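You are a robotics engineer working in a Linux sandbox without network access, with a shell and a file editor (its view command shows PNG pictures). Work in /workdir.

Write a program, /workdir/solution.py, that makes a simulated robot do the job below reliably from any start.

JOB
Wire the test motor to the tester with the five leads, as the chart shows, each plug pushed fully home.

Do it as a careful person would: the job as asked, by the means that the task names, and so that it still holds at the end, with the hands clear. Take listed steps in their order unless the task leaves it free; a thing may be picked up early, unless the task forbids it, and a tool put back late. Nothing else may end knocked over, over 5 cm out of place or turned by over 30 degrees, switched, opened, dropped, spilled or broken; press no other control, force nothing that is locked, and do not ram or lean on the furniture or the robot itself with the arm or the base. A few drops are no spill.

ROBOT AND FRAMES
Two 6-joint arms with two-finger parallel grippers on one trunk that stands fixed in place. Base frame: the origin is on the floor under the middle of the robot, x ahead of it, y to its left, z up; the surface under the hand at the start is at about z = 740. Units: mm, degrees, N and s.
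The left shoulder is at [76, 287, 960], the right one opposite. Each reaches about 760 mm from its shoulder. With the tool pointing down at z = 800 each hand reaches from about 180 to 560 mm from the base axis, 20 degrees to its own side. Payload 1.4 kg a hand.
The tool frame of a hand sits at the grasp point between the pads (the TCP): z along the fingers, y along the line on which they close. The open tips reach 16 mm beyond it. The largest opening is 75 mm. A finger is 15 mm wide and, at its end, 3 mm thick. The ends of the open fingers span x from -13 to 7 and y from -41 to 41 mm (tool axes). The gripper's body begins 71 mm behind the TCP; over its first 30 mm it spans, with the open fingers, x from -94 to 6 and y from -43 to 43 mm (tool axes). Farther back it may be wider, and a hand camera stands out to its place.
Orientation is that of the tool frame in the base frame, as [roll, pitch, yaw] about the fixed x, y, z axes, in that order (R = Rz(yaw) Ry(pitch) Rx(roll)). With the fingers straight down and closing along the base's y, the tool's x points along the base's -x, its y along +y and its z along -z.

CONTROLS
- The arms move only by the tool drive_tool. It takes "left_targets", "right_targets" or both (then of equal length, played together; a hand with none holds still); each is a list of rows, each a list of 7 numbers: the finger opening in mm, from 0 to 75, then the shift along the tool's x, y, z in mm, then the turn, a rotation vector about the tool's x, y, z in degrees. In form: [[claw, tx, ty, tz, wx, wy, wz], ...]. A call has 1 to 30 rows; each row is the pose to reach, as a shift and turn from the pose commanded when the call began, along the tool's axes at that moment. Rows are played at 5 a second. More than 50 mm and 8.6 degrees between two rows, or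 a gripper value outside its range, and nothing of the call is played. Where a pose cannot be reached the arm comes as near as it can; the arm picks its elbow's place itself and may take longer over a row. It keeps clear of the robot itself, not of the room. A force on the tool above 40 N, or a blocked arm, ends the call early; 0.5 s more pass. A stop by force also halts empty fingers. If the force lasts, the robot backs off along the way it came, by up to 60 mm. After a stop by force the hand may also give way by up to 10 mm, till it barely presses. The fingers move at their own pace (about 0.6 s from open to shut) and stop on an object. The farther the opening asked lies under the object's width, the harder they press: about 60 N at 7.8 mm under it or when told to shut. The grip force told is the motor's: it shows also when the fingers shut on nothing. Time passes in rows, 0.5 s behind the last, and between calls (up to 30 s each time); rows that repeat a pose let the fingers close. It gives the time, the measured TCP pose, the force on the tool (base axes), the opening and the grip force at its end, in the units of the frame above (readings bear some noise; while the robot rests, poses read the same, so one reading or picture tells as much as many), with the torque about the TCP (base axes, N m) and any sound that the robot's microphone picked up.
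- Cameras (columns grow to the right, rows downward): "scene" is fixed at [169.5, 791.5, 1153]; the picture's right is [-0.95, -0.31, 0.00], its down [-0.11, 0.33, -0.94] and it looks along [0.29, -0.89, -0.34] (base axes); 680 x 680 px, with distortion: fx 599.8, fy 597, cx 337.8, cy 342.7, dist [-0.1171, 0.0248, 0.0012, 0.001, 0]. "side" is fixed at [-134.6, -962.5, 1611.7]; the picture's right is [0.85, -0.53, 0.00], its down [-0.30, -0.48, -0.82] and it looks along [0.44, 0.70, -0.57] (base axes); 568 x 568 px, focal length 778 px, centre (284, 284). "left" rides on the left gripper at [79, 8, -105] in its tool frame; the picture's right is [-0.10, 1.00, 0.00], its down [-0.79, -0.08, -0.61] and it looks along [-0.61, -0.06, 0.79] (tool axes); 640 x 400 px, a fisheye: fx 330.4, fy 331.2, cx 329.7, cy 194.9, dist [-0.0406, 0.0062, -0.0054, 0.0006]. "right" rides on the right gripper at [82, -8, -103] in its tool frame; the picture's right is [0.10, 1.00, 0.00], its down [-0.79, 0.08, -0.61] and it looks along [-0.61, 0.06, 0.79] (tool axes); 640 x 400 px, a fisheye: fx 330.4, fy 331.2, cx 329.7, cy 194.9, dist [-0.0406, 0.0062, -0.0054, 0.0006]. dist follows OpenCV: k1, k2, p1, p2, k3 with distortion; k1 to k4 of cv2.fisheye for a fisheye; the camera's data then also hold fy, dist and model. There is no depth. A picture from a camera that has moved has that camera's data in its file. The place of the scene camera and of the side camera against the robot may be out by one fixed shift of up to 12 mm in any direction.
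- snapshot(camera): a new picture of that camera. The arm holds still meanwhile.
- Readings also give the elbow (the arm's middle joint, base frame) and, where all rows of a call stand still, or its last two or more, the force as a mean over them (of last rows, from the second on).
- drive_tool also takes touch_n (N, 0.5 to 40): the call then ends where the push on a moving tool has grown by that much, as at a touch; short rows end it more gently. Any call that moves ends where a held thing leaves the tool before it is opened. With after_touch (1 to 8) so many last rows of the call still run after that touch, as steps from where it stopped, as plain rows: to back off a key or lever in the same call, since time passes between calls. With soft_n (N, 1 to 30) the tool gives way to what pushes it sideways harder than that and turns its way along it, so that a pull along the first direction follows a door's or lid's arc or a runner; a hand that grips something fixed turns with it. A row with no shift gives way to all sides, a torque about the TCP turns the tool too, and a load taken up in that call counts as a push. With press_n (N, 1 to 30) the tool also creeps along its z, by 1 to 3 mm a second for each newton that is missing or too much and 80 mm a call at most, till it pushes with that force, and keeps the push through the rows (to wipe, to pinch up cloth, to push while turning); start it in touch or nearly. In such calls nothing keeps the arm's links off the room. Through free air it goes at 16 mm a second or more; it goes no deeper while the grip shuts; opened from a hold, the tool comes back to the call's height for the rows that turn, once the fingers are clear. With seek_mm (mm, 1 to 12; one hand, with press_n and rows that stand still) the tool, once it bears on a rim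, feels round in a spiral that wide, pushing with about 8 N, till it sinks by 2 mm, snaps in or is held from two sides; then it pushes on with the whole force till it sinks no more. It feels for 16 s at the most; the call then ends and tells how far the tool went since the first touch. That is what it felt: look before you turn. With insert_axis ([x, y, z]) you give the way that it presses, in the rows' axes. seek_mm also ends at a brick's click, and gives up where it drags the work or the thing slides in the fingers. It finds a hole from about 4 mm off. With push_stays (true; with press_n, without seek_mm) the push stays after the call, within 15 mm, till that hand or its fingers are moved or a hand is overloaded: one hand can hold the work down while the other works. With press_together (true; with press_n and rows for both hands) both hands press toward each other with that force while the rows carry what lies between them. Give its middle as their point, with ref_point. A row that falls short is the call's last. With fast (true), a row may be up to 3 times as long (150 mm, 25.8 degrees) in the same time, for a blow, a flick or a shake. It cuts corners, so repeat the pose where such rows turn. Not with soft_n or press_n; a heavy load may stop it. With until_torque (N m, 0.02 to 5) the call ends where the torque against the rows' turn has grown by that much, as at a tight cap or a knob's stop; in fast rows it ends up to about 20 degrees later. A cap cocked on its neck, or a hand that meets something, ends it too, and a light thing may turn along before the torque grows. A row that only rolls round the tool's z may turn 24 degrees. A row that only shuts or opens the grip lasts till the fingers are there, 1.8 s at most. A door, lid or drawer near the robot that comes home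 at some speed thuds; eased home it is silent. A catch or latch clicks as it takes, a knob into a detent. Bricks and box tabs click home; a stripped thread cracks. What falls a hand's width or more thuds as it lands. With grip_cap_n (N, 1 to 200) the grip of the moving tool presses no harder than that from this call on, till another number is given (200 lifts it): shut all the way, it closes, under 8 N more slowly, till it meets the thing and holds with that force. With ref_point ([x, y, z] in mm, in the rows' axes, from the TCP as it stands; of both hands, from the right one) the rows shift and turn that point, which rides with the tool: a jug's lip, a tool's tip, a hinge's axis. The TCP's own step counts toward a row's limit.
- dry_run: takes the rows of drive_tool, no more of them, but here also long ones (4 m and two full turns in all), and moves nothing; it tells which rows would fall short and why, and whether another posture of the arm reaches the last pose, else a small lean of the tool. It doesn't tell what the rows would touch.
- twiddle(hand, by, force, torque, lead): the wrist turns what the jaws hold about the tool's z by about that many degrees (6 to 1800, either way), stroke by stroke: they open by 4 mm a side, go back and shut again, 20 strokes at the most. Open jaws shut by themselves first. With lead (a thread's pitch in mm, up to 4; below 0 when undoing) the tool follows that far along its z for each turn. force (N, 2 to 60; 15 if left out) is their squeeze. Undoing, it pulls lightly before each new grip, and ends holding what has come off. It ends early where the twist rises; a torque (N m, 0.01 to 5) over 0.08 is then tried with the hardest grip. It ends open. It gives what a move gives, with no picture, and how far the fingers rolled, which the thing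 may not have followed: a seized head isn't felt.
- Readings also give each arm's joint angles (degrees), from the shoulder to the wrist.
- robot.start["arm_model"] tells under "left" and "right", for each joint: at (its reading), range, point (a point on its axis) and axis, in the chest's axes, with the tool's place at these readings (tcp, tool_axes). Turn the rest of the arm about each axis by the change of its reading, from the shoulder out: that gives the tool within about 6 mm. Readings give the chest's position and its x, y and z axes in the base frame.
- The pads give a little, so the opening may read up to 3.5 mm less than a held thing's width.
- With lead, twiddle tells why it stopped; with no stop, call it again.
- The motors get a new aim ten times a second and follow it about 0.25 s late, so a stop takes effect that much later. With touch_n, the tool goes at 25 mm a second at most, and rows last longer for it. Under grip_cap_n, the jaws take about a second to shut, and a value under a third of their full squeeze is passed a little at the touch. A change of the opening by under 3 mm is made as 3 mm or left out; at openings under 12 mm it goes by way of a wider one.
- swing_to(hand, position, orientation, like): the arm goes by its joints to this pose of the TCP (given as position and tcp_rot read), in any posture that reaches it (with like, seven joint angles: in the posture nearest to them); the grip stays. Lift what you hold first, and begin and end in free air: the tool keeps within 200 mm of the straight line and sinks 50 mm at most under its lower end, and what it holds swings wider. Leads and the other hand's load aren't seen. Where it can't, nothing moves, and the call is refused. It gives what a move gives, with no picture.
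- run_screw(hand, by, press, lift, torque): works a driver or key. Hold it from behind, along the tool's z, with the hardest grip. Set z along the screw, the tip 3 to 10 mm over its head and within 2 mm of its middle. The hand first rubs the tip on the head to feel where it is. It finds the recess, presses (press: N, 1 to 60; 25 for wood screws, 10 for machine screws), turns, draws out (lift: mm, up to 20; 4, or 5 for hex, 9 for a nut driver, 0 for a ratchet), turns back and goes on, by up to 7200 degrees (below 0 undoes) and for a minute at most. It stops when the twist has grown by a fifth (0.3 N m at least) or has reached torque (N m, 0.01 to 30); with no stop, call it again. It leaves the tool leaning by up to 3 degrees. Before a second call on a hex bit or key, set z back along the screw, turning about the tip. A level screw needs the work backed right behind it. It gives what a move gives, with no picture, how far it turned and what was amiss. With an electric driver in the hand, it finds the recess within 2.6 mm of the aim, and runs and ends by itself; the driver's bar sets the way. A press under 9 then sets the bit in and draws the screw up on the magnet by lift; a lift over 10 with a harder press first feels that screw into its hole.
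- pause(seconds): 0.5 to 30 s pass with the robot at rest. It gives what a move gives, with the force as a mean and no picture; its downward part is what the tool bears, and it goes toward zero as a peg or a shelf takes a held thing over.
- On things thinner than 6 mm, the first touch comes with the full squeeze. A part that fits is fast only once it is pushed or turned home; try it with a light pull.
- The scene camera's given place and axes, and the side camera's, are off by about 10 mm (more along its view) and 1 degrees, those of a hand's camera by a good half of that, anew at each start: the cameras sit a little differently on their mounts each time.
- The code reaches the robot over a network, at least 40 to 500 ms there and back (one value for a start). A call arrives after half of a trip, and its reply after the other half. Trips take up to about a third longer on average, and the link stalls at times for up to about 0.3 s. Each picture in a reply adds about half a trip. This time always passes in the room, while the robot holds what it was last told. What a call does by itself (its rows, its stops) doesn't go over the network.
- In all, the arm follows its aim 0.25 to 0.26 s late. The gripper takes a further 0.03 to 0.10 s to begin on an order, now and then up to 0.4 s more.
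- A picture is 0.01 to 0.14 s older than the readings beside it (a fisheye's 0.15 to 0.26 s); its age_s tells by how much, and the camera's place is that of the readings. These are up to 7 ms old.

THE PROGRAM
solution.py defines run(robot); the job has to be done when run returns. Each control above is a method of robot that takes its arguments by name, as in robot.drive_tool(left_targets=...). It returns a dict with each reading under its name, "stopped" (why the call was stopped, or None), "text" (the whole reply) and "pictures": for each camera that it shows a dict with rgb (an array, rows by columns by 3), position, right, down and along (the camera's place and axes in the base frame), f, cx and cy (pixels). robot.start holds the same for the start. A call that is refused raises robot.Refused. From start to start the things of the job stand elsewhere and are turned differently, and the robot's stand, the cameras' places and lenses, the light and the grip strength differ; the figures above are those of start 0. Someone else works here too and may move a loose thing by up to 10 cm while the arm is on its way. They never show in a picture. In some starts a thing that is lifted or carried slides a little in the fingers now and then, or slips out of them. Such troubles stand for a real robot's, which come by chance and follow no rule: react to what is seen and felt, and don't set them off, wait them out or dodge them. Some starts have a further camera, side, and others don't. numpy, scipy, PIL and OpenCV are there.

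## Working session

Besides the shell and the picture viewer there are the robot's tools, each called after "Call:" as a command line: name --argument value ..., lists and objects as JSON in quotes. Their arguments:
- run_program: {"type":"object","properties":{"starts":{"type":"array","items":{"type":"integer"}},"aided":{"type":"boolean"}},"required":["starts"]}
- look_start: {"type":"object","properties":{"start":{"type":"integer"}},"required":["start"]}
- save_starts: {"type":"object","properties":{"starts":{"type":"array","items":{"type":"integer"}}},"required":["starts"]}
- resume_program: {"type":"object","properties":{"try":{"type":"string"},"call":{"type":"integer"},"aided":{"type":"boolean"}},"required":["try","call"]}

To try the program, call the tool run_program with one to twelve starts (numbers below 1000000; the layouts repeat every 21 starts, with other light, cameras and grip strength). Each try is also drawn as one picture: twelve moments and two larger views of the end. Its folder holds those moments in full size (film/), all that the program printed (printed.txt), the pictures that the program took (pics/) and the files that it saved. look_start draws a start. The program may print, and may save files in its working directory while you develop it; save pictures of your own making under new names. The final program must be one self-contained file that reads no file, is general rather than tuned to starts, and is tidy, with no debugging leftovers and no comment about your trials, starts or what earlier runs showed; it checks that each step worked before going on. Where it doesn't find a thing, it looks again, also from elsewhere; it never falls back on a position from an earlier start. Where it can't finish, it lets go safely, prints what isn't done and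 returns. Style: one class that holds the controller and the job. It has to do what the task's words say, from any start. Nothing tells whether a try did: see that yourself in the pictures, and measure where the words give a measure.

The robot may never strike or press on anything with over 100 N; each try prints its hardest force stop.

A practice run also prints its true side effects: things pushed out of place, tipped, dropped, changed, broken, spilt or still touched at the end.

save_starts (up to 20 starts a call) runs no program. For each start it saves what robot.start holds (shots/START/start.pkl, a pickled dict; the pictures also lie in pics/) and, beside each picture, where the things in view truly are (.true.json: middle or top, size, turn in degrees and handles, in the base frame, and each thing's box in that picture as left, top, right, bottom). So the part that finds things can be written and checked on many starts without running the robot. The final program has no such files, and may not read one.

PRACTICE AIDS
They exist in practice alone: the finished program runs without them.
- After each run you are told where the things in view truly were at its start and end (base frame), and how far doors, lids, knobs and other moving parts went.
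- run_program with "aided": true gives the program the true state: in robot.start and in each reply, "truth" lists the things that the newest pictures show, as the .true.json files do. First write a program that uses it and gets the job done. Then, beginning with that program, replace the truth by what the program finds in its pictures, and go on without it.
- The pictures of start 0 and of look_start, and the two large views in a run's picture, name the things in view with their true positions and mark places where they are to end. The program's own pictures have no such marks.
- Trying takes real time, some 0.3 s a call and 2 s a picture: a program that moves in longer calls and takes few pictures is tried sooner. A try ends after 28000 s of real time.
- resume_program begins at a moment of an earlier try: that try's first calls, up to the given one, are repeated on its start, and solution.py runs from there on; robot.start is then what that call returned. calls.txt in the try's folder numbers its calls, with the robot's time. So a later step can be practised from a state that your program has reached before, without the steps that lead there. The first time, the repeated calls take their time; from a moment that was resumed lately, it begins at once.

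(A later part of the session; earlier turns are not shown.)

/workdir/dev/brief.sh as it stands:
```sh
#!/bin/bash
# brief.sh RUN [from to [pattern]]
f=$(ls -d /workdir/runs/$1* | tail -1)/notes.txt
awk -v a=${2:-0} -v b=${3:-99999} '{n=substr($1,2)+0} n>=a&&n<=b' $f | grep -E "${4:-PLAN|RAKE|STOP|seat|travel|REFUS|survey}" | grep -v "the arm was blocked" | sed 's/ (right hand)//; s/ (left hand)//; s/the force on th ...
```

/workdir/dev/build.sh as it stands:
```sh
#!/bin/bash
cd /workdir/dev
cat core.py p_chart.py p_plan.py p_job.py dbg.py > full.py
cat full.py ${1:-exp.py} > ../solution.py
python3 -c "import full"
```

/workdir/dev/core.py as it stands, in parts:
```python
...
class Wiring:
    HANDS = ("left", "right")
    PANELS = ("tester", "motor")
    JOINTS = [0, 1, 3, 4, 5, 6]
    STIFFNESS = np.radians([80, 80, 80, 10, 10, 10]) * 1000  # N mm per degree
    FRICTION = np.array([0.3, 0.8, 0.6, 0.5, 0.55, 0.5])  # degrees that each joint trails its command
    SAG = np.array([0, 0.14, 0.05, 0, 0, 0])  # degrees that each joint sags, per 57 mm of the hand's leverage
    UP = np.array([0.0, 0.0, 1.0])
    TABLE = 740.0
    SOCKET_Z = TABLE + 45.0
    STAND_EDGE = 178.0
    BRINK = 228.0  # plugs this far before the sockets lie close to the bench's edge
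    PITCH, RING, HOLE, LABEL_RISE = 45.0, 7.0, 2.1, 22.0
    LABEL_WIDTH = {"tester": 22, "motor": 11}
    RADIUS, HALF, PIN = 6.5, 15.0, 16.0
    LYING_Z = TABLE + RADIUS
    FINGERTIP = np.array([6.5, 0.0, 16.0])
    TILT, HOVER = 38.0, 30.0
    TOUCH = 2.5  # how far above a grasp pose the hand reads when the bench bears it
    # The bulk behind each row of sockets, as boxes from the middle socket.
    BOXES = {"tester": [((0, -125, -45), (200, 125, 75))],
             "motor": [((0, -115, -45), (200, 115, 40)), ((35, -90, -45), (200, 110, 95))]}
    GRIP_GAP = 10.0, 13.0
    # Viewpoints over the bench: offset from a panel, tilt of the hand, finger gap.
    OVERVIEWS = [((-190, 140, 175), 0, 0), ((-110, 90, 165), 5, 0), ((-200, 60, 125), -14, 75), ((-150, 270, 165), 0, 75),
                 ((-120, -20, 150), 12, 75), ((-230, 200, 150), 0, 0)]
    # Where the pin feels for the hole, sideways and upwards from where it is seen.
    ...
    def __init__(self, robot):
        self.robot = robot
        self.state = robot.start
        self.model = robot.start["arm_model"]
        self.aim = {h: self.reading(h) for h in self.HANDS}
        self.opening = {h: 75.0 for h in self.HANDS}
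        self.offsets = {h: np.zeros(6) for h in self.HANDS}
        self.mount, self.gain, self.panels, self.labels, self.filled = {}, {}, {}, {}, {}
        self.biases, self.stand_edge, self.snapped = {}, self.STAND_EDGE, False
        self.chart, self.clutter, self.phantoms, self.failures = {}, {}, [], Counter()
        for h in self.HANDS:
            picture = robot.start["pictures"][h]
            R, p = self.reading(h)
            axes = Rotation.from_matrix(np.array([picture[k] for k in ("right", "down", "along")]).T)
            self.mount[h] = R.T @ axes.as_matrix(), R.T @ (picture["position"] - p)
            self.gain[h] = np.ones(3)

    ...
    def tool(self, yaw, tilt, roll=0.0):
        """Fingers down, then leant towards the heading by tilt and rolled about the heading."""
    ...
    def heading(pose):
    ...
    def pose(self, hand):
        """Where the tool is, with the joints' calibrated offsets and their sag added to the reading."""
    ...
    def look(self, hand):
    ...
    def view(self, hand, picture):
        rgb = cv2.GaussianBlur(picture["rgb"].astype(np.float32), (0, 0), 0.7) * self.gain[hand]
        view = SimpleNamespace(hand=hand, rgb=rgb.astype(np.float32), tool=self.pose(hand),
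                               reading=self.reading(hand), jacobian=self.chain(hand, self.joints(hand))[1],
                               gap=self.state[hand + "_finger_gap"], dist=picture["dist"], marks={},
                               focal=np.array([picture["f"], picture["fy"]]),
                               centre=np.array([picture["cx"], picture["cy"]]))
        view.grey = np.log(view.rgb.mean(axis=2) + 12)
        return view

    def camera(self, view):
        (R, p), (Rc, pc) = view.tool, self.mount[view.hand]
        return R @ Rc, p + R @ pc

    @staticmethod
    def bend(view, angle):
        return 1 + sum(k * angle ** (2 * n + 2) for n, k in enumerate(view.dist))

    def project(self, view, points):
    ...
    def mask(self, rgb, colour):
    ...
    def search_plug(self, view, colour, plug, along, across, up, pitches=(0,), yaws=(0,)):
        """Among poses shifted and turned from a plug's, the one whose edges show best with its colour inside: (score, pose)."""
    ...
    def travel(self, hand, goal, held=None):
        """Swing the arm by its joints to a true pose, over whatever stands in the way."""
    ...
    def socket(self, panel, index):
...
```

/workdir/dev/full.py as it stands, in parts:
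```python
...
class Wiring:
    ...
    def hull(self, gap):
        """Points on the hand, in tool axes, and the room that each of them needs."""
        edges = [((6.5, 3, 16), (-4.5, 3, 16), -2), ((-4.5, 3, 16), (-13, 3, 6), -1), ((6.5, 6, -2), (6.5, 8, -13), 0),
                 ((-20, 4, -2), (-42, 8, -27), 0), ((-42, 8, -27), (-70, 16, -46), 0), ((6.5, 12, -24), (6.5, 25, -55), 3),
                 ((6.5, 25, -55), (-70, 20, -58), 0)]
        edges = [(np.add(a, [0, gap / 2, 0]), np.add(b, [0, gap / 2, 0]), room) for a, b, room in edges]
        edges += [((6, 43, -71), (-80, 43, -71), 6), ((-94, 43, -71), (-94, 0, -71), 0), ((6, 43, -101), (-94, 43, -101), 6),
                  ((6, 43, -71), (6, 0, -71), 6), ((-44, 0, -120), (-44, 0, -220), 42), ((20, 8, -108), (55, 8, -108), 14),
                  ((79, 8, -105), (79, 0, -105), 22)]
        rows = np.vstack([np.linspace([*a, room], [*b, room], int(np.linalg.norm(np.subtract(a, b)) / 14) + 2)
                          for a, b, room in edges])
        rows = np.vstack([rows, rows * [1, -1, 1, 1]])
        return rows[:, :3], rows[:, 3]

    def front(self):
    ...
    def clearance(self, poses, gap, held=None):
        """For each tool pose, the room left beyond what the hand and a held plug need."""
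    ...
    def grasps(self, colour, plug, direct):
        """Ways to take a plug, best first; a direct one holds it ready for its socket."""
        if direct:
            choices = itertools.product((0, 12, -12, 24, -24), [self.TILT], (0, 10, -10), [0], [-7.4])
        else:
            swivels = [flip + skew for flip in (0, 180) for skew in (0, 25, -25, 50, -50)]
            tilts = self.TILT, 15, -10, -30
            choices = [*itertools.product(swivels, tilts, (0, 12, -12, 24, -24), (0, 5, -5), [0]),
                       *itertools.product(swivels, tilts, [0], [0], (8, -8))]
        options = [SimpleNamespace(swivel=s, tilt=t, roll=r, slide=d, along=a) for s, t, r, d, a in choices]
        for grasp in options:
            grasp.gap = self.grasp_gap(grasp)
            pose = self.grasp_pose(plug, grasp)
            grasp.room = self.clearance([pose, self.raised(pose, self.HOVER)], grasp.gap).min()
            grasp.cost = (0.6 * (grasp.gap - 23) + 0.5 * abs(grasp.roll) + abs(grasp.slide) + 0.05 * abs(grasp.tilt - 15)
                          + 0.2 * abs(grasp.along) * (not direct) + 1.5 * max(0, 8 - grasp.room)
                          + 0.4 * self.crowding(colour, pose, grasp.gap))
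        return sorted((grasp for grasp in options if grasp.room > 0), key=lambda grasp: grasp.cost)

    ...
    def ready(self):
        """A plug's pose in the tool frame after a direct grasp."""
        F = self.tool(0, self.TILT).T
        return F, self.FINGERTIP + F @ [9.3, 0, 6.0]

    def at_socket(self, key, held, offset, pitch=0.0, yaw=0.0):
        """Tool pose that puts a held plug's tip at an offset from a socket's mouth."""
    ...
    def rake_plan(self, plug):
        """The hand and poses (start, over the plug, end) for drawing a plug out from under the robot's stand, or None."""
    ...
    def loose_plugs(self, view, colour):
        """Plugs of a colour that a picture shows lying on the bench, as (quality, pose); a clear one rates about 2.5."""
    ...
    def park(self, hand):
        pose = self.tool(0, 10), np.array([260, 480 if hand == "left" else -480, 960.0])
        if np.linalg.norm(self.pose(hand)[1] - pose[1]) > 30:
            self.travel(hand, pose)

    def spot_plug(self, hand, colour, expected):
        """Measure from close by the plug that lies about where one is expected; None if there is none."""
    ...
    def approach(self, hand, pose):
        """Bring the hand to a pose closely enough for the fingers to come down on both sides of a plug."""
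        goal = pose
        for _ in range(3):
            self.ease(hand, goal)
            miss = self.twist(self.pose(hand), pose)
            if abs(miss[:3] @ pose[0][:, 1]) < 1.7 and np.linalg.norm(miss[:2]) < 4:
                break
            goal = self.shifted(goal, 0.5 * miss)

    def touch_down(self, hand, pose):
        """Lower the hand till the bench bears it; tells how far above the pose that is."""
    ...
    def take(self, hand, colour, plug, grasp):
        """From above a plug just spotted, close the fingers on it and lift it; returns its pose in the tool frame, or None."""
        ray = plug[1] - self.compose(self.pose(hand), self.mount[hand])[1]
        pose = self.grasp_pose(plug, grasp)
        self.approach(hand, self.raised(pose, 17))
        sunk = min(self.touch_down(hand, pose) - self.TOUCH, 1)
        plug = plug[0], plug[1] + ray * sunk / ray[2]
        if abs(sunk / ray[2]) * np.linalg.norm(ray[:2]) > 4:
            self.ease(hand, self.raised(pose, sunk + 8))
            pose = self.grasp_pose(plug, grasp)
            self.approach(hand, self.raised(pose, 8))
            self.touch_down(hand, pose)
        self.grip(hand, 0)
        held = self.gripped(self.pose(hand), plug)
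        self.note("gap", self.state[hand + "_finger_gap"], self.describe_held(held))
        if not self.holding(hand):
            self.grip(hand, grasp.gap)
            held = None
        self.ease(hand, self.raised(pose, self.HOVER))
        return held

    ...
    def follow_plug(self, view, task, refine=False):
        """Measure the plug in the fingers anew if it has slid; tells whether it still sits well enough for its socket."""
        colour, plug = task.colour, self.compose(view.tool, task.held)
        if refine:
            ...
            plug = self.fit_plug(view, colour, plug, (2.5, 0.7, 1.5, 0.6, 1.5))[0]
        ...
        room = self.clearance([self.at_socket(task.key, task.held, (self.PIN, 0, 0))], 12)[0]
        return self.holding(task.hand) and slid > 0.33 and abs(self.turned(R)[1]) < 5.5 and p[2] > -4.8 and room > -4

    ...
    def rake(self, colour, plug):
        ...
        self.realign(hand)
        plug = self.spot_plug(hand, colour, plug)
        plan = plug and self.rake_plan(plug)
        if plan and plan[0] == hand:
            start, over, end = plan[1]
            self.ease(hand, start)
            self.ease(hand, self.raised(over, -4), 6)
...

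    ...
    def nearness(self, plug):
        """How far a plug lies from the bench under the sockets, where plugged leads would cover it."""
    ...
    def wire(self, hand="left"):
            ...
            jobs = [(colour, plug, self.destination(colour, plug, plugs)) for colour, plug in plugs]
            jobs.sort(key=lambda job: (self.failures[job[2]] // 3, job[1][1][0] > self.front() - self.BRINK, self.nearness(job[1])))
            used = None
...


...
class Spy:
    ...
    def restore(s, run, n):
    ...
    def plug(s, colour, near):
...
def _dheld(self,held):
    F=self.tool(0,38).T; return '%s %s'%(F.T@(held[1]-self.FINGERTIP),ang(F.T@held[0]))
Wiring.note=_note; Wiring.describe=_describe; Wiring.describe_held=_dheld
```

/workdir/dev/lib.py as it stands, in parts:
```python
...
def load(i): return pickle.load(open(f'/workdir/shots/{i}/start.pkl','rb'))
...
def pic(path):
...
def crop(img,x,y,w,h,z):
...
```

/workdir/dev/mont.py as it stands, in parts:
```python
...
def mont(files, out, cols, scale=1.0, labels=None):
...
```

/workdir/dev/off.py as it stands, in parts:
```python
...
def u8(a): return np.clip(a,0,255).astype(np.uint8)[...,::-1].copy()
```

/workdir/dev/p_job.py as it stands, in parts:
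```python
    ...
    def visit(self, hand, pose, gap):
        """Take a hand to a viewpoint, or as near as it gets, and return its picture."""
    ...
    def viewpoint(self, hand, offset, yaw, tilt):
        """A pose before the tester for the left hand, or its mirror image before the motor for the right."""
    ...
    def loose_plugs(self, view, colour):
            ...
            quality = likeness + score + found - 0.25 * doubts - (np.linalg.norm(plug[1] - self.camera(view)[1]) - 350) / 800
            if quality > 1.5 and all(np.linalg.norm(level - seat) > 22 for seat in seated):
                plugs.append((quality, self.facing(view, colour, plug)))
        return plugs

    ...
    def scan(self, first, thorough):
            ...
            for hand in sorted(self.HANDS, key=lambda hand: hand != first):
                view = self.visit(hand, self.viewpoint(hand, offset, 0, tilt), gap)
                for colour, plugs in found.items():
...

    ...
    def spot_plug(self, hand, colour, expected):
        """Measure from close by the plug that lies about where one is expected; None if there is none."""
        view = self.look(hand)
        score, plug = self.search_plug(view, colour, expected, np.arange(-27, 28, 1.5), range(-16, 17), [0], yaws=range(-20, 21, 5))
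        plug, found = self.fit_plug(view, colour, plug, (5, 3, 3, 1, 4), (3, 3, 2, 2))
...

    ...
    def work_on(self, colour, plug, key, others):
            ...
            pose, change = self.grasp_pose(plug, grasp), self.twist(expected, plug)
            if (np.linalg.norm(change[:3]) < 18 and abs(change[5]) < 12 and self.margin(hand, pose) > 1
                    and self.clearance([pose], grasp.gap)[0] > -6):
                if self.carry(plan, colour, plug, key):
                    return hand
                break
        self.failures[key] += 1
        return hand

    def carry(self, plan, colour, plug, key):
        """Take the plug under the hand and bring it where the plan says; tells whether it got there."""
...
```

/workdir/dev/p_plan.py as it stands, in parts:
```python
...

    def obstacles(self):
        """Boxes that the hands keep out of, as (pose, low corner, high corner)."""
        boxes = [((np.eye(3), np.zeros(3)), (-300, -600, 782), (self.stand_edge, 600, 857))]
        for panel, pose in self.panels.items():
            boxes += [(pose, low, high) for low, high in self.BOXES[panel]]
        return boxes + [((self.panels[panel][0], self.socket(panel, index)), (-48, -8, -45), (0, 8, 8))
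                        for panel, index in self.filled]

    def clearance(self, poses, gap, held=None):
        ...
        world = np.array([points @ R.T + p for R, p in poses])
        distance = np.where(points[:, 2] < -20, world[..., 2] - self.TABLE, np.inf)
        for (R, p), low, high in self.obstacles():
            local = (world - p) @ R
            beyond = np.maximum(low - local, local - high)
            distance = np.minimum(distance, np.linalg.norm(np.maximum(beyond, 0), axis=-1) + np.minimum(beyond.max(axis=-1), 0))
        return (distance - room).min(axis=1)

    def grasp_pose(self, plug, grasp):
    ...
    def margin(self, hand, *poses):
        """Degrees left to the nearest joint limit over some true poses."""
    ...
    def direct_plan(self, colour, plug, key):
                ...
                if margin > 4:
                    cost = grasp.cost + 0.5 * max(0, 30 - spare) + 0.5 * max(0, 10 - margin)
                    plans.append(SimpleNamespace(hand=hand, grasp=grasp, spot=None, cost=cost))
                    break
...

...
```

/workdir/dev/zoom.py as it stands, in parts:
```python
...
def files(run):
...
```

View /workdir/view/a.png

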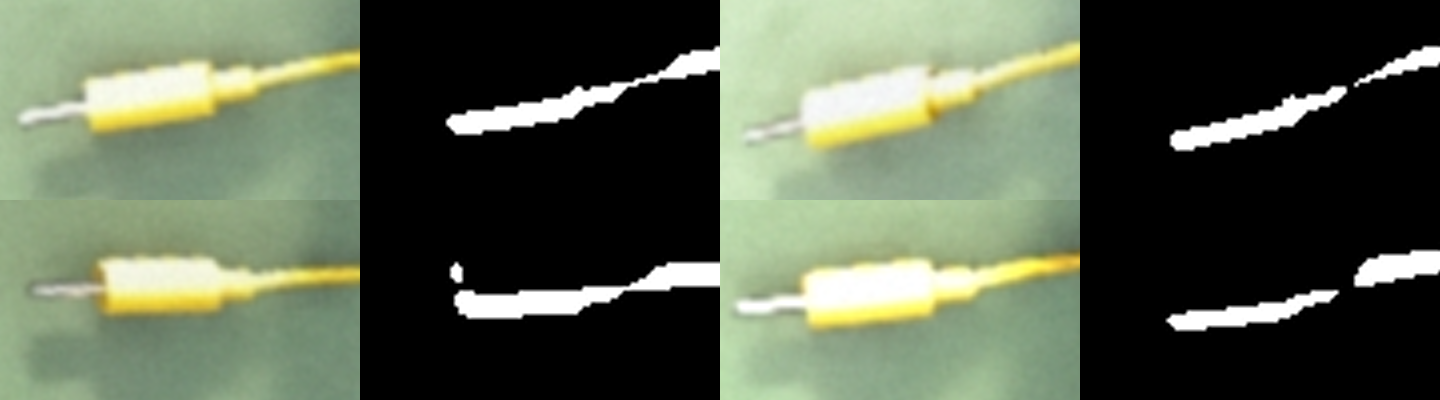

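```bash
cd /workdir/dev && python3 - <<'EOF'
def sub(f,a,b,n=1):
    s=open(f).read(); assert s.count(a)>=1,(f,a); open(f,'w').write(s.replace(a,b) if n==0 else s.replace(a,b,n))
sub('core.py','''    SAG = np.array([0, 0.14, 0.05, 0, 0, 0])  # degrees that each joint sags, per 57 mm of the hand's leverage
''','''    SAG = np.array([0, 0.15, 0, 0, 0, 0])  # degrees that the shoulder sags per 57 mm of the hand's leverage
''')
sub('core.py','TILT, HOVER = 38.0, 30.0','TILT, HOVER = 41.0, 30.0')
sub('core.py','TOUCH = 2.5 ','TOUCH = 1.8 ')
sub('core.py','''        view.grey = np.log(view.rgb.mean(axis=2) + 12)
        return view
''','''        view.grey = np.log(view.rgb.mean(axis=2) + 12)
        self.mend_glare(view.rgb)
        return view

    def mend_glare(self, rgb):
        """Paint the yellow back where sunlight has burnt a plug out to white."""
        glare = cv2.morphologyEx(np.uint8(rgb[..., :2].min(axis=2) > 218), cv2.MORPH_OPEN, np.ones((5, 5)))
        _, blobs, stats, _ = cv2.connectedComponentsWithStats(glare)
        area, fringe = stats[:, cv2.CC_STAT_AREA], cv2.dilate(self.mask(rgb, "yellow"), np.ones((9, 9)))
        rgb[((np.bincount(blobs.ravel(), fringe.ravel()) > 0.2 * area) & (area < 3500))[blobs], 2] = 100
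''')
sub('p_plan.py','''        edges = [((6.5, 3, 16), (-4.5, 3, 16), -2), ((-4.5, 3, 16), (-13, 3, 6), -1), ((6.5, 6, -2), (6.5, 8, -13), 0),
                 ((-20, 4, -2), (-42, 8, -27), 0), ((-42, 8, -27), (-70, 16, -46), 0), ((6.5, 12, -24), (6.5, 25, -55), 3),
                 ((6.5, 25, -55), (-70, 20, -58), 0)]
''','''        edges = [((6.5, 3, 16), (-4.5, 3, 16), -2), ((-13, 3, 9), (-94, 16, -58), -1), ((-17, 4, 5.5), (-90, 15, -54.5), -1),
                 ((6.5, 6, -2), (6.5, 8, -13), 0), ((6.5, 12, -24), (6.5, 25, -55), 3), ((6.5, 25, -55), (-70, 20, -58), 0)]
''')
sub('p_plan.py','[0], [-7.4])','[0], [-9.4])')
sub('p_plan.py','F @ [9.3, 0, 6.0]','F @ [11, 0, 5.5]')
sub('p_job.py','''        sunk = min(self.touch_down(hand, pose) - self.TOUCH, 1)''','''        sunk = min(self.touch_down(hand, pose) - self.TOUCH, 2)''')
sub('p_job.py','and p[2] > -4.8 and room > -4','and p[2] > -4.3 and room > -0.5')
sub('p_job.py','''        if np.linalg.norm(self.pose(hand)[1] - pose[1]) > 30:
            self.travel(hand, pose)
''','''        for _ in range(3):
            if np.linalg.norm(self.pose(hand)[1] - pose[1]) > 30:
                self.travel(hand, pose)
''')
sub('p_job.py','''        plug = self.spot_plug(hand, colour, plug)
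        plan = plug and self.rake_plan(plug)
        if plan and plan[0] == hand:
            start, over, end = plan[1]
''','''        seen = self.spot_plug(hand, colour, plug)
        if seen:
            start, over, end = ((R, p + np.maximum(seen[1] - plug[1], [-2, -30, 0])) for R, p in poses)
''')
sub('p_job.py','''job[1][1][0] > self.front() - self.BRINK, self.nearness(job[1])))''','''self.nearness(job[1]) > 0,
                                       job[1][1][0] > self.front() - self.BRINK, self.nearness(job[1])))''')
sub('dbg.py','self.tool(0,38)','self.tool(0,self.TILT)')
EOF
./build.sh; cat > t25.py <<'EOF'
from off import *
from zoom import files
import full
ims=[];L=[]
for run in ('025_start2','025_start14','024_start0'):
    F=files(run); d=sorted(glob.glob('/workdir/runs/%s*'%run))[-1]; log={e[0]:e for e in pickle.load(open(d+'/log.pkl','rb'))}
    w,_=restore(run,0); cnt=0
    for n in F:
        h=log[n][2]['camera']; w.state=log[max(k for k in range(n) if k in log and log[k][1]!='snapshot')][3] if n>1 else w.state; p=pic(F[n][:-4]); v=w.view(h,p); ch=v.rgb[...,2]==100
        if ch.sum()>60:
            cnt+=1
            if cnt%5==1:
                c=np.median(np.argwhere(ch),axis=0)[::-1].astype(int); ims.append(crop(u8(v.rgb),c[0],c[1],130,90,1.5)); L.append('%s %d'%(run[-2:],n))
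        if run=='025_start2' and n in (760,768,772,780): print(n,[(round(q,2),pl[1].round(),round(w.heading(pl))) for q,pl in w.loose_plugs(v,'yellow')])
    print(run,cnt,len(F))
mont(ims[:28],'/workdir/view/a.png',7,1,L[:28])
w,_=restore('025_start14',0)
for x in (-2,2,5,8,11,14):
    F=w.tool(0,w.TILT).T; held=F,w.FINGERTIP+F@[x,0,4.2]; print(x,[round(w.clearance([w.at_socket((k,2),held,(16,0,0))],12)[0],1) for k in w.PANELS])
EOF
python3 t25.py
```

```text
760 [(np.float64(2.6), array([ 251., -439.,  746.]), -77), (np.float64(1.68), array([ 295., -131.,  747.]), -128), (np.float64(1.56), array([ 172., -221.,  746.]), 95), (np.float64(1.54), array([ 280., -142.,  747.]), 20)]
768 [(np.float64(2.54), array([ 252., -439.,  746.]), -77), (np.float64(2.06), array([434., -56., 745.]), 18), (np.float64(1.73), array([ 296., -130.,  747.]), -125), (np.float64(1.58), array([ 173., -225.,  746.]), 104), (np.float64(1.53), array([326., -96., 746.]), 49)]
772 [(np.float64(2.41), array([ 248., -436.,  746.]), -76), (np.float64(1.79), array([ 176., -193.,  746.]), 58), (np.float64(1.74), array([ 168., -241.,  746.]), 109), (np.float64(1.56), array([ 179., -187.,  746.]), 53)]
780 [(np.float64(2.62), array([ 249., -439.,  747.]), -76), (np.float64(1.91), array([ 293., -132.,  747.]), -129)]
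025_start2 138 238
025_start14 32 155
024_start0 152 277
-2 [np.float64(-4.7), np.float64(0.8)]
2 [np.float64(-1.6), np.float64(3.6)]
5 [np.float64(1.2), np.float64(6.6)]
8 [np.float64(4.2), np.float64(9.6)]
11 [np.float64(7.2), np.float64(12.6)]
14 [np.float64(9.9), np.float64(15.6)]
```

View /workdir/view/a.png

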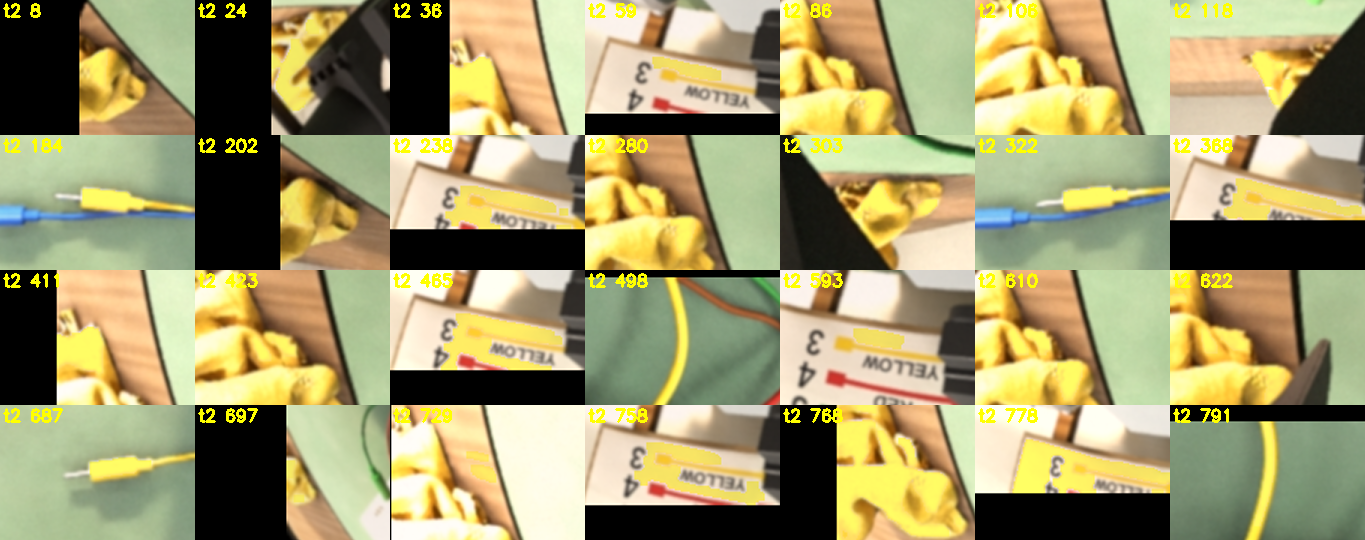

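```bash
cd /workdir/dev && cat > ed.py <<'EOF'
def sub(f,a,b,n=1):
    s=open('/workdir/dev/'+f).read(); assert s.count(a)>=1,(f,a); open('/workdir/dev/'+f,'w').write(s.replace(a,b) if n==0 else s.replace(a,b,n))
EOF
python3 - <<'EOF'
from ed import sub
sub('core.py','''        self.mend_glare(view.rgb)
        return view

    def mend_glare(self, rgb):
        """Paint the yellow back where sunlight has burnt a plug out to white."""
''','''        return view

    def mended(self, view):
        """The view with the yellow painted back where sunlight has burnt a plug out to white."""
        rgb = view.rgb
''')
sub('core.py','''[blobs], 2] = 100
''','''[blobs], 2] = 100
        return view
''')
sub('p_job.py','view = self.visit(hand, self.viewpoint(hand, offset, 0, tilt), gap)','view = self.mended(self.visit(hand, self.viewpoint(hand, offset, 0, tilt), gap))')
sub('p_job.py','''        view = self.look(hand)
        score, plug = self.search_plug(view, colour, expected''','''        view = self.mended(self.look(hand))
        score, plug = self.search_plug(view, colour, expected''')
sub('p_job.py','room > -0.5','room > 1')
sub('p_job.py','''            if quality > 1.5 and all(np.linalg.norm(level - seat) > 22 for seat in seated):
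''','''            room = self.distance(plug[1] + np.outer([-15, 15], plug[0][:, 0]), self.panel_boxes()).min()
            if quality > 1.5 and room > -4 and all(np.linalg.norm(level - seat) > 22 for seat in seated):
''')
sub('p_plan.py','''    def obstacles(self):
        """Boxes that the hands keep out of, as (pose, low corner, high corner)."""
        boxes = [((np.eye(3), np.zeros(3)), (-300, -600, 782), (self.stand_edge, 600, 857))]
        for panel, pose in self.panels.items():
            boxes += [(pose, low, high) for low, high in self.BOXES[panel]]
        return boxes + [((self.panels[panel][0], self.socket(panel, index)), (-48, -8, -45), (0, 8, 8))
                        for panel, index in self.filled]
''','''    def panel_boxes(self):
        return [(pose, low, high) for panel, pose in self.panels.items() for low, high in self.BOXES[panel]]

    def obstacles(self):
        """Boxes that the hands keep out of, as (pose, low corner, high corner)."""
        stand = (np.eye(3), np.zeros(3)), (-300, -600, 782), (self.stand_edge, 600, 857)
        plugs = [((self.panels[key[0]][0], self.socket(*key)), (-48, -8, -45), (0, 8, 8)) for key in self.filled]
        return [stand] + self.panel_boxes() + plugs

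    @staticmethod
    def distance(points, boxes):
        """From each point to the nearest box; negative inside one."""
        beyond = np.array([np.maximum(low - (points - p) @ R, (points - p) @ R - high) for (R, p), low, high in boxes])
        return (np.linalg.norm(np.maximum(beyond, 0), axis=-1) + np.minimum(beyond.max(axis=-1), 0)).min(axis=0)
''')
sub('p_plan.py','''        distance = np.where(points[:, 2] < -20, world[..., 2] - self.TABLE, np.inf)
        for (R, p), low, high in self.obstacles():
            local = (world - p) @ R
            beyond = np.maximum(low - local, local - high)
            distance = np.minimum(distance, np.linalg.norm(np.maximum(beyond, 0), axis=-1) + np.minimum(beyond.max(axis=-1), 0))
        return (distance - room).min(axis=1)
''','''        height = np.where(points[:, 2] < -20, world[..., 2] - self.TABLE, np.inf)
        return (np.minimum(height, self.distance(world, self.obstacles())) - room).min(axis=1)
''')
sub('p_plan.py','''cost = grasp.cost + 0.5 * max(0, 30 - spare) + 0.5 * max(0, 10 - margin)
''','''cost = grasp.cost + 0.5 * max(0, 30 - spare) + 0.5 * max(0, 10 - margin) + 2 * self.setbacks[hand, key]
''')
sub('core.py','self.failures = {}, {}, [], Counter()','self.failures, self.setbacks = {}, {}, [], Counter(), Counter()')
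sub('p_job.py','''            if (np.linalg.norm(change[:3]) < 18 and abs(change[5]) < 12 and self.margin(hand, pose) > 1
                    and self.clearance([pose], grasp.gap)[0] > -6):
                if self.carry(plan, colour, plug, key):
                    return hand
                break
''','''            reachable = self.margin(hand, pose) > 1 and self.clearance([pose], grasp.gap)[0] > -6
            if reachable and (np.linalg.norm(change[:3]) > 18 or abs(change[5]) > 12):
                continue
            if reachable and self.carry(plan, colour, plug, key):
                return hand
            self.setbacks[hand, key] += 1
            if reachable:
                break
''')
EOF
./build.sh; cat t_plan.py; (python3 t_plan.py 0 1 2 3 4 5 6 7 8 9 10 > /tmp/p1 &  python3 t_plan.py 11 12 13 14 15 16 17 18 19 20 > /tmp/p2; wait); cat /tmp/p1 /tmp/p2 | cut -c1-200
```

```text
from off import *
import time
L=pickle.load(open('layouts.pkl','rb')); P=pickle.load(open('panels.pkl','rb'))
chart={'brown':(0,1),'blue':(1,0),'green':(2,4),'red':(3,3),'yellow':(4,2)}
for k in map(int,sys.argv[1:]):
    w=mk(load(k),'full'); w.clutter={c:np.zeros((0,2)) for c in chart}
    w.panels={'tester':(np.eye(3),np.array([P[k][0],P[k][1],785.])),'motor':(np.eye(3),np.array([P[k][0],P[k][1]-273,785.]))}
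    pl=[(c,(w.frame(h),np.array([p[0],p[1],746.5]))) for c,p,h in L[k][1]]
    out=[]; t=time.time()
    for c,p in pl:
        key=('tester',chart[c][0]) if p[0][1,0]>0 else ('motor',chart[c][1])
        d=w.direct_plan(c,p,key)
        if d: out.append('%s%s%d/%d'%('' if (d.hand=='left')==(key[0]=='tester') else 'x',d.hand[0],d.grasp.swivel,d.grasp.roll))
        else:
            s=w.shift_plan(c,p,key,[q for _,q in pl if q is not p])
            r=None if s else w.rake_plan(p)
            out.append('[%s %d,%d: '%(c,p[1][0]-P[k][0],p[1][1])+('%s sw%d t%d r%d s%d ->%d,%d,%d]'%(s.hand[0],s.grasp.swivel,s.grasp.tilt,s.grasp.roll,s.grasp.slide,s.spot[1][0]-P[k][0],s.spot[1][1],w.heading(s.spot)) if s else 'RAKE %s]'%r[0] if r else 'NONE]'))
    print(k,P[k],'%.0fs'%(time.time()-t),*out)
0 (532, 85) 4s l0/0 r0/0 [blue -249,81: r sw0 t15 r0 s0 ->-230,111,53] r0/0 l-12/0 r24/0 l0/0 r24/0 l0/0 r0/0
1 (532, 35) 1s l0/0 r24/0 xr0/0 r0/0 xr-12/-10 [green -4,-410: r sw0 t-10 r0 s0 ->-90,-440,-85] xr0/0 r0/0 xr0/0 r0/0
2 (432, -15) 2s xr0/0 r12/10 [blue -253,103: RAKE left] r-24/-10 xr0/0 r0/0 xr0/0 [red -231,-338: r sw155 t-30 r0 s0 ->-150,-368,-113] xr0/0 r0/0
3 (482, 35) 2s xr0/0 r0/0 xr0/0 [blue -279,-350: r sw155 t-30 r0 s5 ->-230,-350,-98] xr0/0 r0/0 xr12/10 [red -299,-443: r sw0 t15 r-24 s-5 ->-230,-443,-94] xr0/0 r0/0
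4 (482, 85) 1s l-24/-10 r0/0 l0/0 xl0/0 xr0/0 r0/0 xr0/0 r0/0 xr0/0 r0/0
5 (432, 35) 1s xr0/0 r24/0 [blue -247,184: l sw180 t15 r-24 s-5 ->-130,184,90] [blue -253,-364: RAKE right] xr-12/-10 r0/0 xr0/0 r0/0 xr0/0 r0/0
6 (532, -15) 1s [brown -9,103: l sw230 t41 r0 s0 ->-90,103,87] r24/0 xr0/0 r24/0 l0/0 r12/0 xr0/0 r0/0 l-12/0 r12/0
7 (532, 185) 2s l0/0 xl0/0 l-24/0 r0/0 l-24/0 r12/0 l0/0 r24/0 [yellow -23,322: l sw0 t-30 r0 s0 ->-90,322,90] r12/0
8 (532, 135) 0s l0/0 xl0/0 l-24/0 r0/0 l-12/0 r24/10 l0/0 r24/0 xr0/0 r0/0
9 (532, 85) 0s l0/0 r12/0 l-12/0 xl0/0 l-12/0 r12/0 xr0/0 r0/0 l0/0 r12/0
10 (482, 35) 0s l0/0 r12/0 xr0/0 r0/0 xr0/-10 r0/0 xr0/0 r24/0 xr0/0 r12/10
11 (432, -15) 1s xr-12/-10 r12/0 xr24/10 [blue -239,-469: r sw0 t15 r-24 s-5 ->-170,-469,-92] xr0/0 r12/10 xr0/0 r0/0 xr0/0 r0/0
12 (532, -15) 0s xr0/0 r0/0 xr0/0 r0/0 xr0/0 r24/10 xr-12/-10 r0/0 xr0/0 r0/0
13 (532, 85) 1s l-12/-10 r12/10 [blue -253,201: r sw0 t15 r0 s0 ->-250,201,62] r0/0 l-24/-10 r0/0 xr0/0 r0/0 xr0/0 r12/0
14 (532, 35) 1s l-24/0 [brown -10,-330: r sw0 t15 r24 s5 ->-90,-330,-81] xr0/0 r0/0 xr-24/-10 r12/0 xr0/0 r12/0 xr0/0 r0/0
15 (482, 85) 3s l-24/0 r0/0 xr0/0 r0/0 l-24/-10 r24/10 l0/0 [red -186,-184: l sw0 t15 r0 s0 ->-190,-184,-72] l-12/0 r12/0
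16 (532, 35) 1s l-24/-10 [brown -13,-332: r sw0 t15 r24 s5 ->-90,-332,-85] xr0/0 r0/0 xr0/0 r24/0 xr0/0 r12/0 xr0/0 r0/0
17 (482, 185) 1s l0/0 xl0/0 [blue -248,267: l sw0 t15 r0 s0 ->-230,297,90] xl0/0 l-12/0 r24/0 l0/0 xl0/0 xr0/0 xl0/0
18 (532, 35) 1s l-12/0 r0/0 xr0/0 r12/0 l-12/0 [green -13,-292: r sw0 t15 r24 s5 ->-90,-262,-85] l0/0 r12/0 xr0/0 r0/0
19 (482, 185) 0s l0/0 xl0/0 l0/0 r0/0 l-24/-10 r12/0 l0/0 xl0/0 xr-12/0 xl0/0
20 (582, 135) 0s l-24/0 r0/0 l-24/0 xl0/0 l-12/0 r0/0 l-12/0 r0/0 xr0/0 r0/0
```

Call:
run_program --starts '[2,5,16,7]' --aided true

```text
start 2: the program ran to its end; ended at 908 s after 509 calls; force stops 0; side effects: none; picture: runs/026_start2/film.png
truly, at the start (base frame, mm): brown lead middle [378.0, -31.0, 742.0]; brown plug middle [352.0, 242.0, 746.0], turned -19.0 degrees; brown plug middle [403.0, -304.0, 746.0], turned -32.0 degrees; blue lead middle [192.0, -171.0, 742.0]; blue plug middle [179.0, 103.0, 746.0], turned -9.0 degrees; blue plug middle [205.0, -445.0, 746.0], turned -148.0 degrees; green lead middle [364.0, -182.0, 742.0]; green plug middle [353.0, 92.0, 746.0], turned -6.0 degrees; green plug middle [375.0, -456.0, 746.0], turned -160.0 degrees; red lead middle [250.0, -74.0, 743.0]; red plug middle [258.0, 199.0, 746.0], turned -178.0 degrees; red plug middle [201.0, -338.0, 750.0], turned -37.0 degrees; yellow lead middle [264.0, -164.0, 743.0]; yellow plug middle [288.0, 107.0, 746.0], turned -7.0 degrees; yellow plug middle [246.0, -435.0, 746.0], turned -19.0 degrees
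truly, at the end (base frame, mm): brown lead middle [301.0, -78.0, 757.0]; brown plug middle [419.0, 75.0, 785.0], turned 88.0 degrees; brown plug middle [419.0, -242.0, 785.0], turned 82.0 degrees; blue lead middle [200.0, -111.0, 747.0]; blue plug middle [169.0, 100.0, 747.0], turned 149.0 degrees; blue plug middle [416.0, -197.0, 785.0], turned 99.0 degrees; green lead middle [313.0, -189.0, 758.0]; green plug middle [419.0, -15.0, 785.0], turned -91.0 degrees; green plug middle [419.0, -377.0, 785.0], turned 90.0 degrees; red lead middle [291.0, -186.0, 758.0]; red plug middle [419.0, -60.0, 785.0], turned -89.0 degrees; red plug middle [419.0, -332.0, 785.0], turned 89.0 degrees; yellow lead middle [278.0, -190.0, 759.0]; yellow plug middle [419.0, -105.0, 785.0], turned -91.0 degrees; yellow plug middle [419.0, -287.0, 785.0], turned 78.0 degrees; yellow t-shirt middle [425.0, -786.0, 775.0], its own corners (two of the hem, then the upper outer ends) [[430.0, -706.0, 742.0], [448.0, -782.0, 741.0], [327.0, -803.0, 741.0], [498.0, -726.0, 743.0]], the middle of its top edge [372.0, -878.0, 742.0], 17% lying open
undone [('tester', 1)] {('motor', 1): 1, ('motor', 3): 0, ('tester', 1): 5, ('motor', 0): 3}
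9 filled

start 5: the program ran to its end; ended at 960 s after 537 calls; force stops 18, the hardest at 53 N; side effects: none; picture: runs/026_start5/film.png
truly, at the start (base frame, mm): brown lead middle [314.0, -15.0, 743.0]; brown plug middle [307.0, 252.0, 746.0], turned 1.0 degrees; brown plug middle [303.0, -282.0, 746.0], turned 173.0 degrees; blue lead middle [182.0, -90.0, 742.0]; blue plug middle [185.0, 184.0, 746.0], turned -15.0 degrees; blue plug middle [179.0, -364.0, 746.0], turned -164.0 degrees; green lead middle [370.0, -152.0, 744.0]; green plug middle [395.0, 118.0, 746.0], turned -4.0 degrees; green plug middle [342.0, -421.0, 746.0], turned 180.0 degrees; red lead middle [249.0, -149.0, 742.0]; red plug middle [246.0, 125.0, 746.0], turned -172.0 degrees; red plug middle [253.0, -423.0, 746.0], turned -154.0 degrees; yellow lead middle [294.0, -52.0, 745.0]; yellow plug middle [253.0, 210.0, 746.0], turned 179.0 degrees; yellow plug middle [370.0, -310.0, 747.0], turned 9.0 degrees
truly, at the end (base frame, mm): brown lead middle [309.0, -57.0, 758.0]; brown plug middle [419.0, 125.0, 785.0], turned -96.0 degrees; brown plug middle [419.0, -192.0, 785.0], turned 91.0 degrees; blue lead middle [183.0, -92.0, 742.0]; blue plug middle [191.0, 182.0, 747.0], turned -5.0 degrees; blue plug middle [178.0, -366.0, 747.0], turned 179.0 degrees; green lead middle [295.0, -128.0, 764.0]; green plug middle [417.0, 35.0, 785.0], turned -92.0 degrees; green plug middle [369.0, -246.0, 747.0], turned -101.0 degrees; red lead middle [294.0, -133.0, 770.0]; red plug middle [419.0, -55.0, 785.0], turned -94.0 degrees; red plug middle [416.0, -282.0, 785.0], turned -92.0 degrees; yellow lead middle [329.0, -156.0, 764.0]; yellow plug middle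 [419.0, -10.0, 785.0], turned 90.0 degrees; yellow plug middle [418.0, -237.0, 785.0], turned -92.0 degrees; yellow t-shirt middle [425.0, -736.0, 775.0], its own corners (two of the hem, then the upper outer ends) [[430.0, -656.0, 742.0], [448.0, -732.0, 741.0], [327.0, -753.0, 741.0], [498.0, -676.0, 743.0]], the middle of its top edge [372.0, -828.0, 742.0], 17% lying open
undone [('motor', 4), ('tester', 1), ('motor', 0)] {('motor', 4): 1, ('motor', 1): 3, ('tester', 1): 3, ('tester', 3): 1, ('motor', 0): 1}
7 filled

start 16: the program ran to its end; ended at 1721 s after 871 calls; force stops 27, the hardest at 45 N; side effects: none; picture: runs/026_start16/film.png
truly, at the start (base frame, mm): brown lead middle [507.0, -58.0, 742.0]; brown plug middle [511.0, 215.0, 746.0], turned -19.0 degrees; brown plug middle [519.0, -332.0, 746.0], turned -19.0 degrees; blue lead middle [330.0, -205.0, 742.0]; blue plug middle [316.0, 68.0, 746.0], turned -11.0 degrees; blue plug middle [344.0, -479.0, 746.0], turned -161.0 degrees; green lead middle [473.0, -162.0, 742.0]; green plug middle [446.0, 111.0, 746.0], turned -3.0 degrees; green plug middle [500.0, -435.0, 746.0], turned -158.0 degrees; red lead middle [279.0, -30.0, 742.0]; red plug middle [277.0, 244.0, 746.0], turned -44.0 degrees; red plug middle [281.0, -304.0, 746.0], turned -144.0 degrees; yellow lead middle [395.0, -160.0, 742.0]; yellow plug middle [399.0, 114.0, 746.0], turned -164.0 degrees; yellow plug middle [389.0, -434.0, 746.0], turned -13.0 degrees
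truly, at the end (base frame, mm): brown lead middle [441.0, -52.0, 744.0]; brown plug middle [519.0, 178.0, 750.0], turned 164.0 degrees; brown plug middle [512.0, -299.0, 747.0], turned 24.0 degrees; blue lead middle [383.0, -34.0, 759.0]; blue plug middle [519.0, 80.0, 785.0], turned 94.0 degrees; blue plug middle [519.0, -147.0, 785.0], turned 70.0 degrees; green lead middle [409.0, -147.0, 757.0]; green plug middle [519.0, 35.0, 785.0], turned 93.0 degrees; green plug middle [519.0, -327.0, 785.0], turned 93.0 degrees; red lead middle [389.0, -142.0, 757.0]; red plug middle [519.0, -10.0, 785.0], turned 91.0 degrees; red plug middle [519.0, -282.0, 785.0], turned -29.0 degrees; yellow lead middle [380.0, -138.0, 759.0]; yellow plug middle [519.0, -55.0, 785.0], turned -105.0 degrees; yellow plug middle [519.0, -237.0, 785.0], turned 90.0 degrees; yellow t-shirt middle [525.0, -736.0, 775.0], its own corners (two of the hem, then the upper outer ends) [[530.0, -656.0, 742.0], [548.0, -732.0, 741.0], [427.0, -753.0, 741.0], [598.0, -676.0, 743.0]], the middle of its top edge [472.0, -828.0, 742.0], 17% lying open
undone [('tester', 0), ('motor', 1), ('tester', 1)] {('motor', 1): 12, ('tester', 3): 1, ('tester', 0): 12}
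7 filled

start 7: the program ran to its end; ended at 978 s after 581 calls; force stops 0; side effects: none; picture: runs/026_start7/film.png
truly, at the start (base frame, mm): brown lead middle [399.0, 105.0, 742.0]; brown plug middle [383.0, 379.0, 746.0], turned -21.0 degrees; brown plug middle [415.0, -168.0, 746.0], turned -34.0 degrees; blue lead middle [311.0, -88.0, 742.0]; blue plug middle [315.0, 186.0, 746.0], turned -15.0 degrees; blue plug middle [307.0, -362.0, 746.0], turned -164.0 degrees; green lead middle [503.0, -44.0, 743.0]; green plug middle [470.0, 225.0, 746.0], turned 9.0 degrees; green plug middle [505.0, -315.0, 746.0], turned -159.0 degrees; red lead middle [327.0, 131.0, 742.0]; red plug middle [304.0, 404.0, 746.0], turned -39.0 degrees; red plug middle [350.0, -142.0, 746.0], turned -139.0 degrees; yellow lead middle [494.0, 54.0, 742.0]; yellow plug middle [509.0, 322.0, 746.0], turned -169.0 degrees; yellow plug middle [488.0, -216.0, 746.0], turned 0.0 degrees
truly, at the end (base frame, mm): brown lead middle [403.0, 74.0, 757.0]; brown plug middle [519.0, 225.0, 785.0], turned 89.0 degrees; brown plug middle [519.0, -92.0, 785.0], turned -58.0 degrees; blue lead middle [384.0, 60.0, 759.0]; blue plug middle [519.0, 180.0, 785.0], turned 89.0 degrees; blue plug middle [519.0, -47.0, 785.0], turned -55.0 degrees; green lead middle [419.0, -64.0, 758.0]; green plug middle [519.0, 135.0, 785.0], turned -90.0 degrees; green plug middle [519.0, -227.0, 785.0], turned -88.0 degrees; red lead middle [389.0, -47.0, 758.0]; red plug middle [519.0, 90.0, 785.0], turned -83.0 degrees; red plug middle [519.0, -182.0, 785.0], turned 90.0 degrees; yellow lead middle [451.0, -10.0, 756.0]; yellow plug middle [519.0, 45.0, 785.0], turned -82.0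 degrees; yellow plug middle [519.0, -137.0, 785.0], turned 89.0 degrees; yellow t-shirt middle [525.0, -636.0, 775.0], its own corners (two of the hem, then the upper outer ends) [[530.0, -556.0, 742.0], [548.0, -632.0, 741.0], [427.0, -653.0, 741.0], [598.0, -576.0, 743.0]], the middle of its top edge [472.0, -728.0, 742.0], 17% lying open
undone [('motor', 1)] {('motor', 4): 1, ('motor', 1): 6}
9 filled
```

```bash
cd /workdir; W=150 dev/brief.sh 026_start7 0 9999 "PLAN|RAKE|STOP|seat|travel|REFUS|survey" | sed 's/ T(.*//' | awk '{printf "%s\n", substr($0,1,95)}' | head -70
```

```text
#20 survey [10 10 10 10 10 10 9 9 9 8] [0.3 0.2 0.2 0.2 0.3 0.2 0.4 0.5 0.2 0.3] (([540.7 122.5
#28 PLAN yellow (motor 2) right {12 41 0 0 -9.4 26.1 7.5 5.9} None
#52 seat (motor 2) 9 0.77 -0.2 (521 -150 785 y-1 p-0)
#56 PLAN blue (motor 0) right {0 41 0 0 -9.4 23 21.2 1.3} None
#79 seat (motor 0) 8 0.74 -0.7 (523 -59 785 y-2 p-0.1)
#83 PLAN green (tester 2) left {-24 41 0 0 -9.4 30 16.3 5.5} None
#111 seat (tester 2) 9 0.71 5.7 (522 123 785 y-2 p-0.1)
#121 seat (tester 2) 9 0.73 0.7 (527 123 785 y-1 p-0.2)
#125 PLAN green (motor 4) right {24 41 10 0 -9.4 30 14 10.5} None
#148 PLAN green (motor 4) right {24 41 0 0 -9.4 30 10.8 5.5} None
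#179 seat (motor 4) 7 0.73 -0.3 (518 -239 785 y-1 p-0.1)
#183 PLAN yellow (tester 4) left {-12 41 -10 0 -9.4 26.1 7.1 9.5} None
#211 seat (tester 4) 8 0.76 0.8 (525 33 785 y-1 p-0.1)
#215 PLAN brown (motor 1) left {0 41 0 0 -9.4 23 21.2 1.3} None
#239 seat (motor 1) 0 0.16 -5.3 (527 -104 785 y-1 p-0.1)
#243 PLAN red (motor 3) right {24 41 0 0 -9.4 30 22 11.1} None
#288 seat (motor 3) 6 0.74 4.2 (515 -194 785 y-1 p-0.1)
#298 seat (motor 3) 6 0.75 0.4 (519 -194 785 y-2 p0)
#302 PLAN brown (tester 0) left {0 41 0 0 -9.4 23 21.4 2.5} None
#326 seat (tester 0) 7 0.73 0.9 (529 213 785 y-1 p-0)
#330 PLAN red (tester 3) right {0 41 0 0 -9.4 23 21.4 5.7} None
#363 seat (tester 3) 6 0.75 0.6 (526 78 785 y-2 p-0.1)
#367 PLAN blue (tester 1) left {0 41 0 0 -9.4 23 9.6 1.3} None
#396 seat (tester 1) 5 0.75 1.2 (528 168 785 y-1 p0)
#420 PLAN brown (motor 1) left {25 -30 0 0 0 30.4 9.3 6.7} (([363.4 -3.6 746.5]) (-3.0077408179
#448 PLAN brown (motor 1) right {180 41 0 0 -8 23 21.2 2.9} (([ 443.4 -473.8 746.5]) (89.716129
#476 PLAN brown (motor 1) right {0 -30 0 0 -8 23 9.9 3.9} (([343.4 -66. 746.5]) (-4.57895635599
#504 PLAN brown (motor 1) left {0 -30 0 0 -8 23 10.6 3.9} (([363.4 97.6 746.5]) (0.846028819556
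#532 PLAN brown (motor 1) left {25 -30 0 0 0 30.4 10.1 7.5} (([343.4 164.8 746.5]) (3.680152454
#563 seat (motor 4) 6 0.74 -0.3 (518 -239 785 y-2 p-0.1)
#565 seat (motor 3) 5 0.75 -0.1 (519 -195 785 y-1 p-0.1)
#567 seat (motor 2) 6 0.76 -0.1 (520 -150 785 y-1 p0)
#569 seat (motor 0) 6 0.73 -0.4 (523 -59 785 y-2 p-0.2)
#571 seat (tester 4) 5 0.78 0.8 (525 33 785 y-2 p-0.1)
#573 seat (tester 3) 4 0.57 0.3 (526 78 785 y-1 p-0.1)
#576 seat (tester 2) 5 0.73 1.1 (527 123 785 y-2 p-0.1)
#578 seat (tester 1) 5 0.75 0.7 (528 168 785 y-1 p-0.2)
#580 seat (tester 0) 5 0.74 0.9 (529 213 785 y-2 p0)
```

```bash
cd /workdir && W=150 dev/brief.sh 026_start7 230 243 . | cut -c1-140; python3 -c "
import pickle
log=pickle.load(open('runs/026_start7/log.pkl','rb'))
for e in log:
    if 234<=e[0]<=240 and e[1]!='snapshot': r=e[3]; print(e[0],e[1],r['left_position'],r['left_tcp_rot'],r['left_joint angles'],r['stopped'],r['time_s'])
"; cd dev; python3 zoom.py 026_start7 3 0.7 640 400 320 200 231 239 242
```

```text
#230 sight 6 False tip [-23.4 -0.8 9.2] bias [-0.9 1.5 -5. 0.5 -0.7 0.1] (482 -104 794 y-2 p0.6) T(477 -93 794 t90)
#232 sight 7 True tip [-5.8 -0. 0.3] bias [-2.9 0.2 -4.1 0.3 -0.5 0.3] (500 -104 785 y-1 p-0.3) T(496 -92 786 t89)
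#233 press (6 3.5) tip [ 5.8 -0. -0.1] 
#234 press (12 8) tip [14.5 0.5 0.4] 
#235 press ((20.474883231387743) 24) tip [20.4 -2.2 3.3] SNAP
#239 seat (motor 1) 0 0.16 -5.3 (527 -104 785 y-1 p-0.1) T(519 -92 785 t90)
#239 MARK left
#243 scan brown 2.69 (397 356 746 y90 p0) T(382 363 747 t90) brown 1.70 (241 13 747 y158 p0.3) T(519 -92 785 t91) red 2.69 (320 400 746 y94 
#243 PLAN red (motor 3) right {24 41 0 0 -9.4 30 22 11.1} None
234 drive_tool [514.0, -87.8, 795.1] [-177.1, 40.8, -170.9] [46.0, 66.4, 0.0, 49.1, 35.7, 120.4, 46.0] None 401.1
235 drive_tool [520.1, -90.0, 798.6] [-175.2, 39.5, -170.0] [45.1, 67.5, 0.0, 45.9, 37.4, 118.2, 45.9] stopped in row 7 (left hand): the arm was blocked; the commanded pose is now the measured one 403.7
236 drive_tool [521.7, -89.2, 798.6] [-176.0, 40.3, -169.9] [45.3, 68.1, 0.0, 44.9, 37.8, 119.4, 46.0] None 405.2
237 drive_tool [493.5, -70.4, 796.0] [178.1, 27.0, -172.6] [43.7, 79.1, 0.0, 19.0, 65.7, 112.0, 48.4] None 406.8
238 drive_tool [498.5, -75.0, 806.3] [179.8, 28.3, -171.8] [43.7, 78.1, 0.0, 19.0, 64.8, 112.0, 48.4] None 407.7
240 drive_tool [329.0, 265.5, 942.0] [175.0, -2.5, -168.8] [6.9, 13.1, 0.0, 99.3, 71.5, 93.9, 18.1] None 412.0Traceback (most recent call last):
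  File "/workdir/dev/zoom.py", line 13, in <module>
    f=F[int(n)]; im=cv2.imread(f)[::-1,::-1]
      ~^^^^^^^^
KeyError: 231
```

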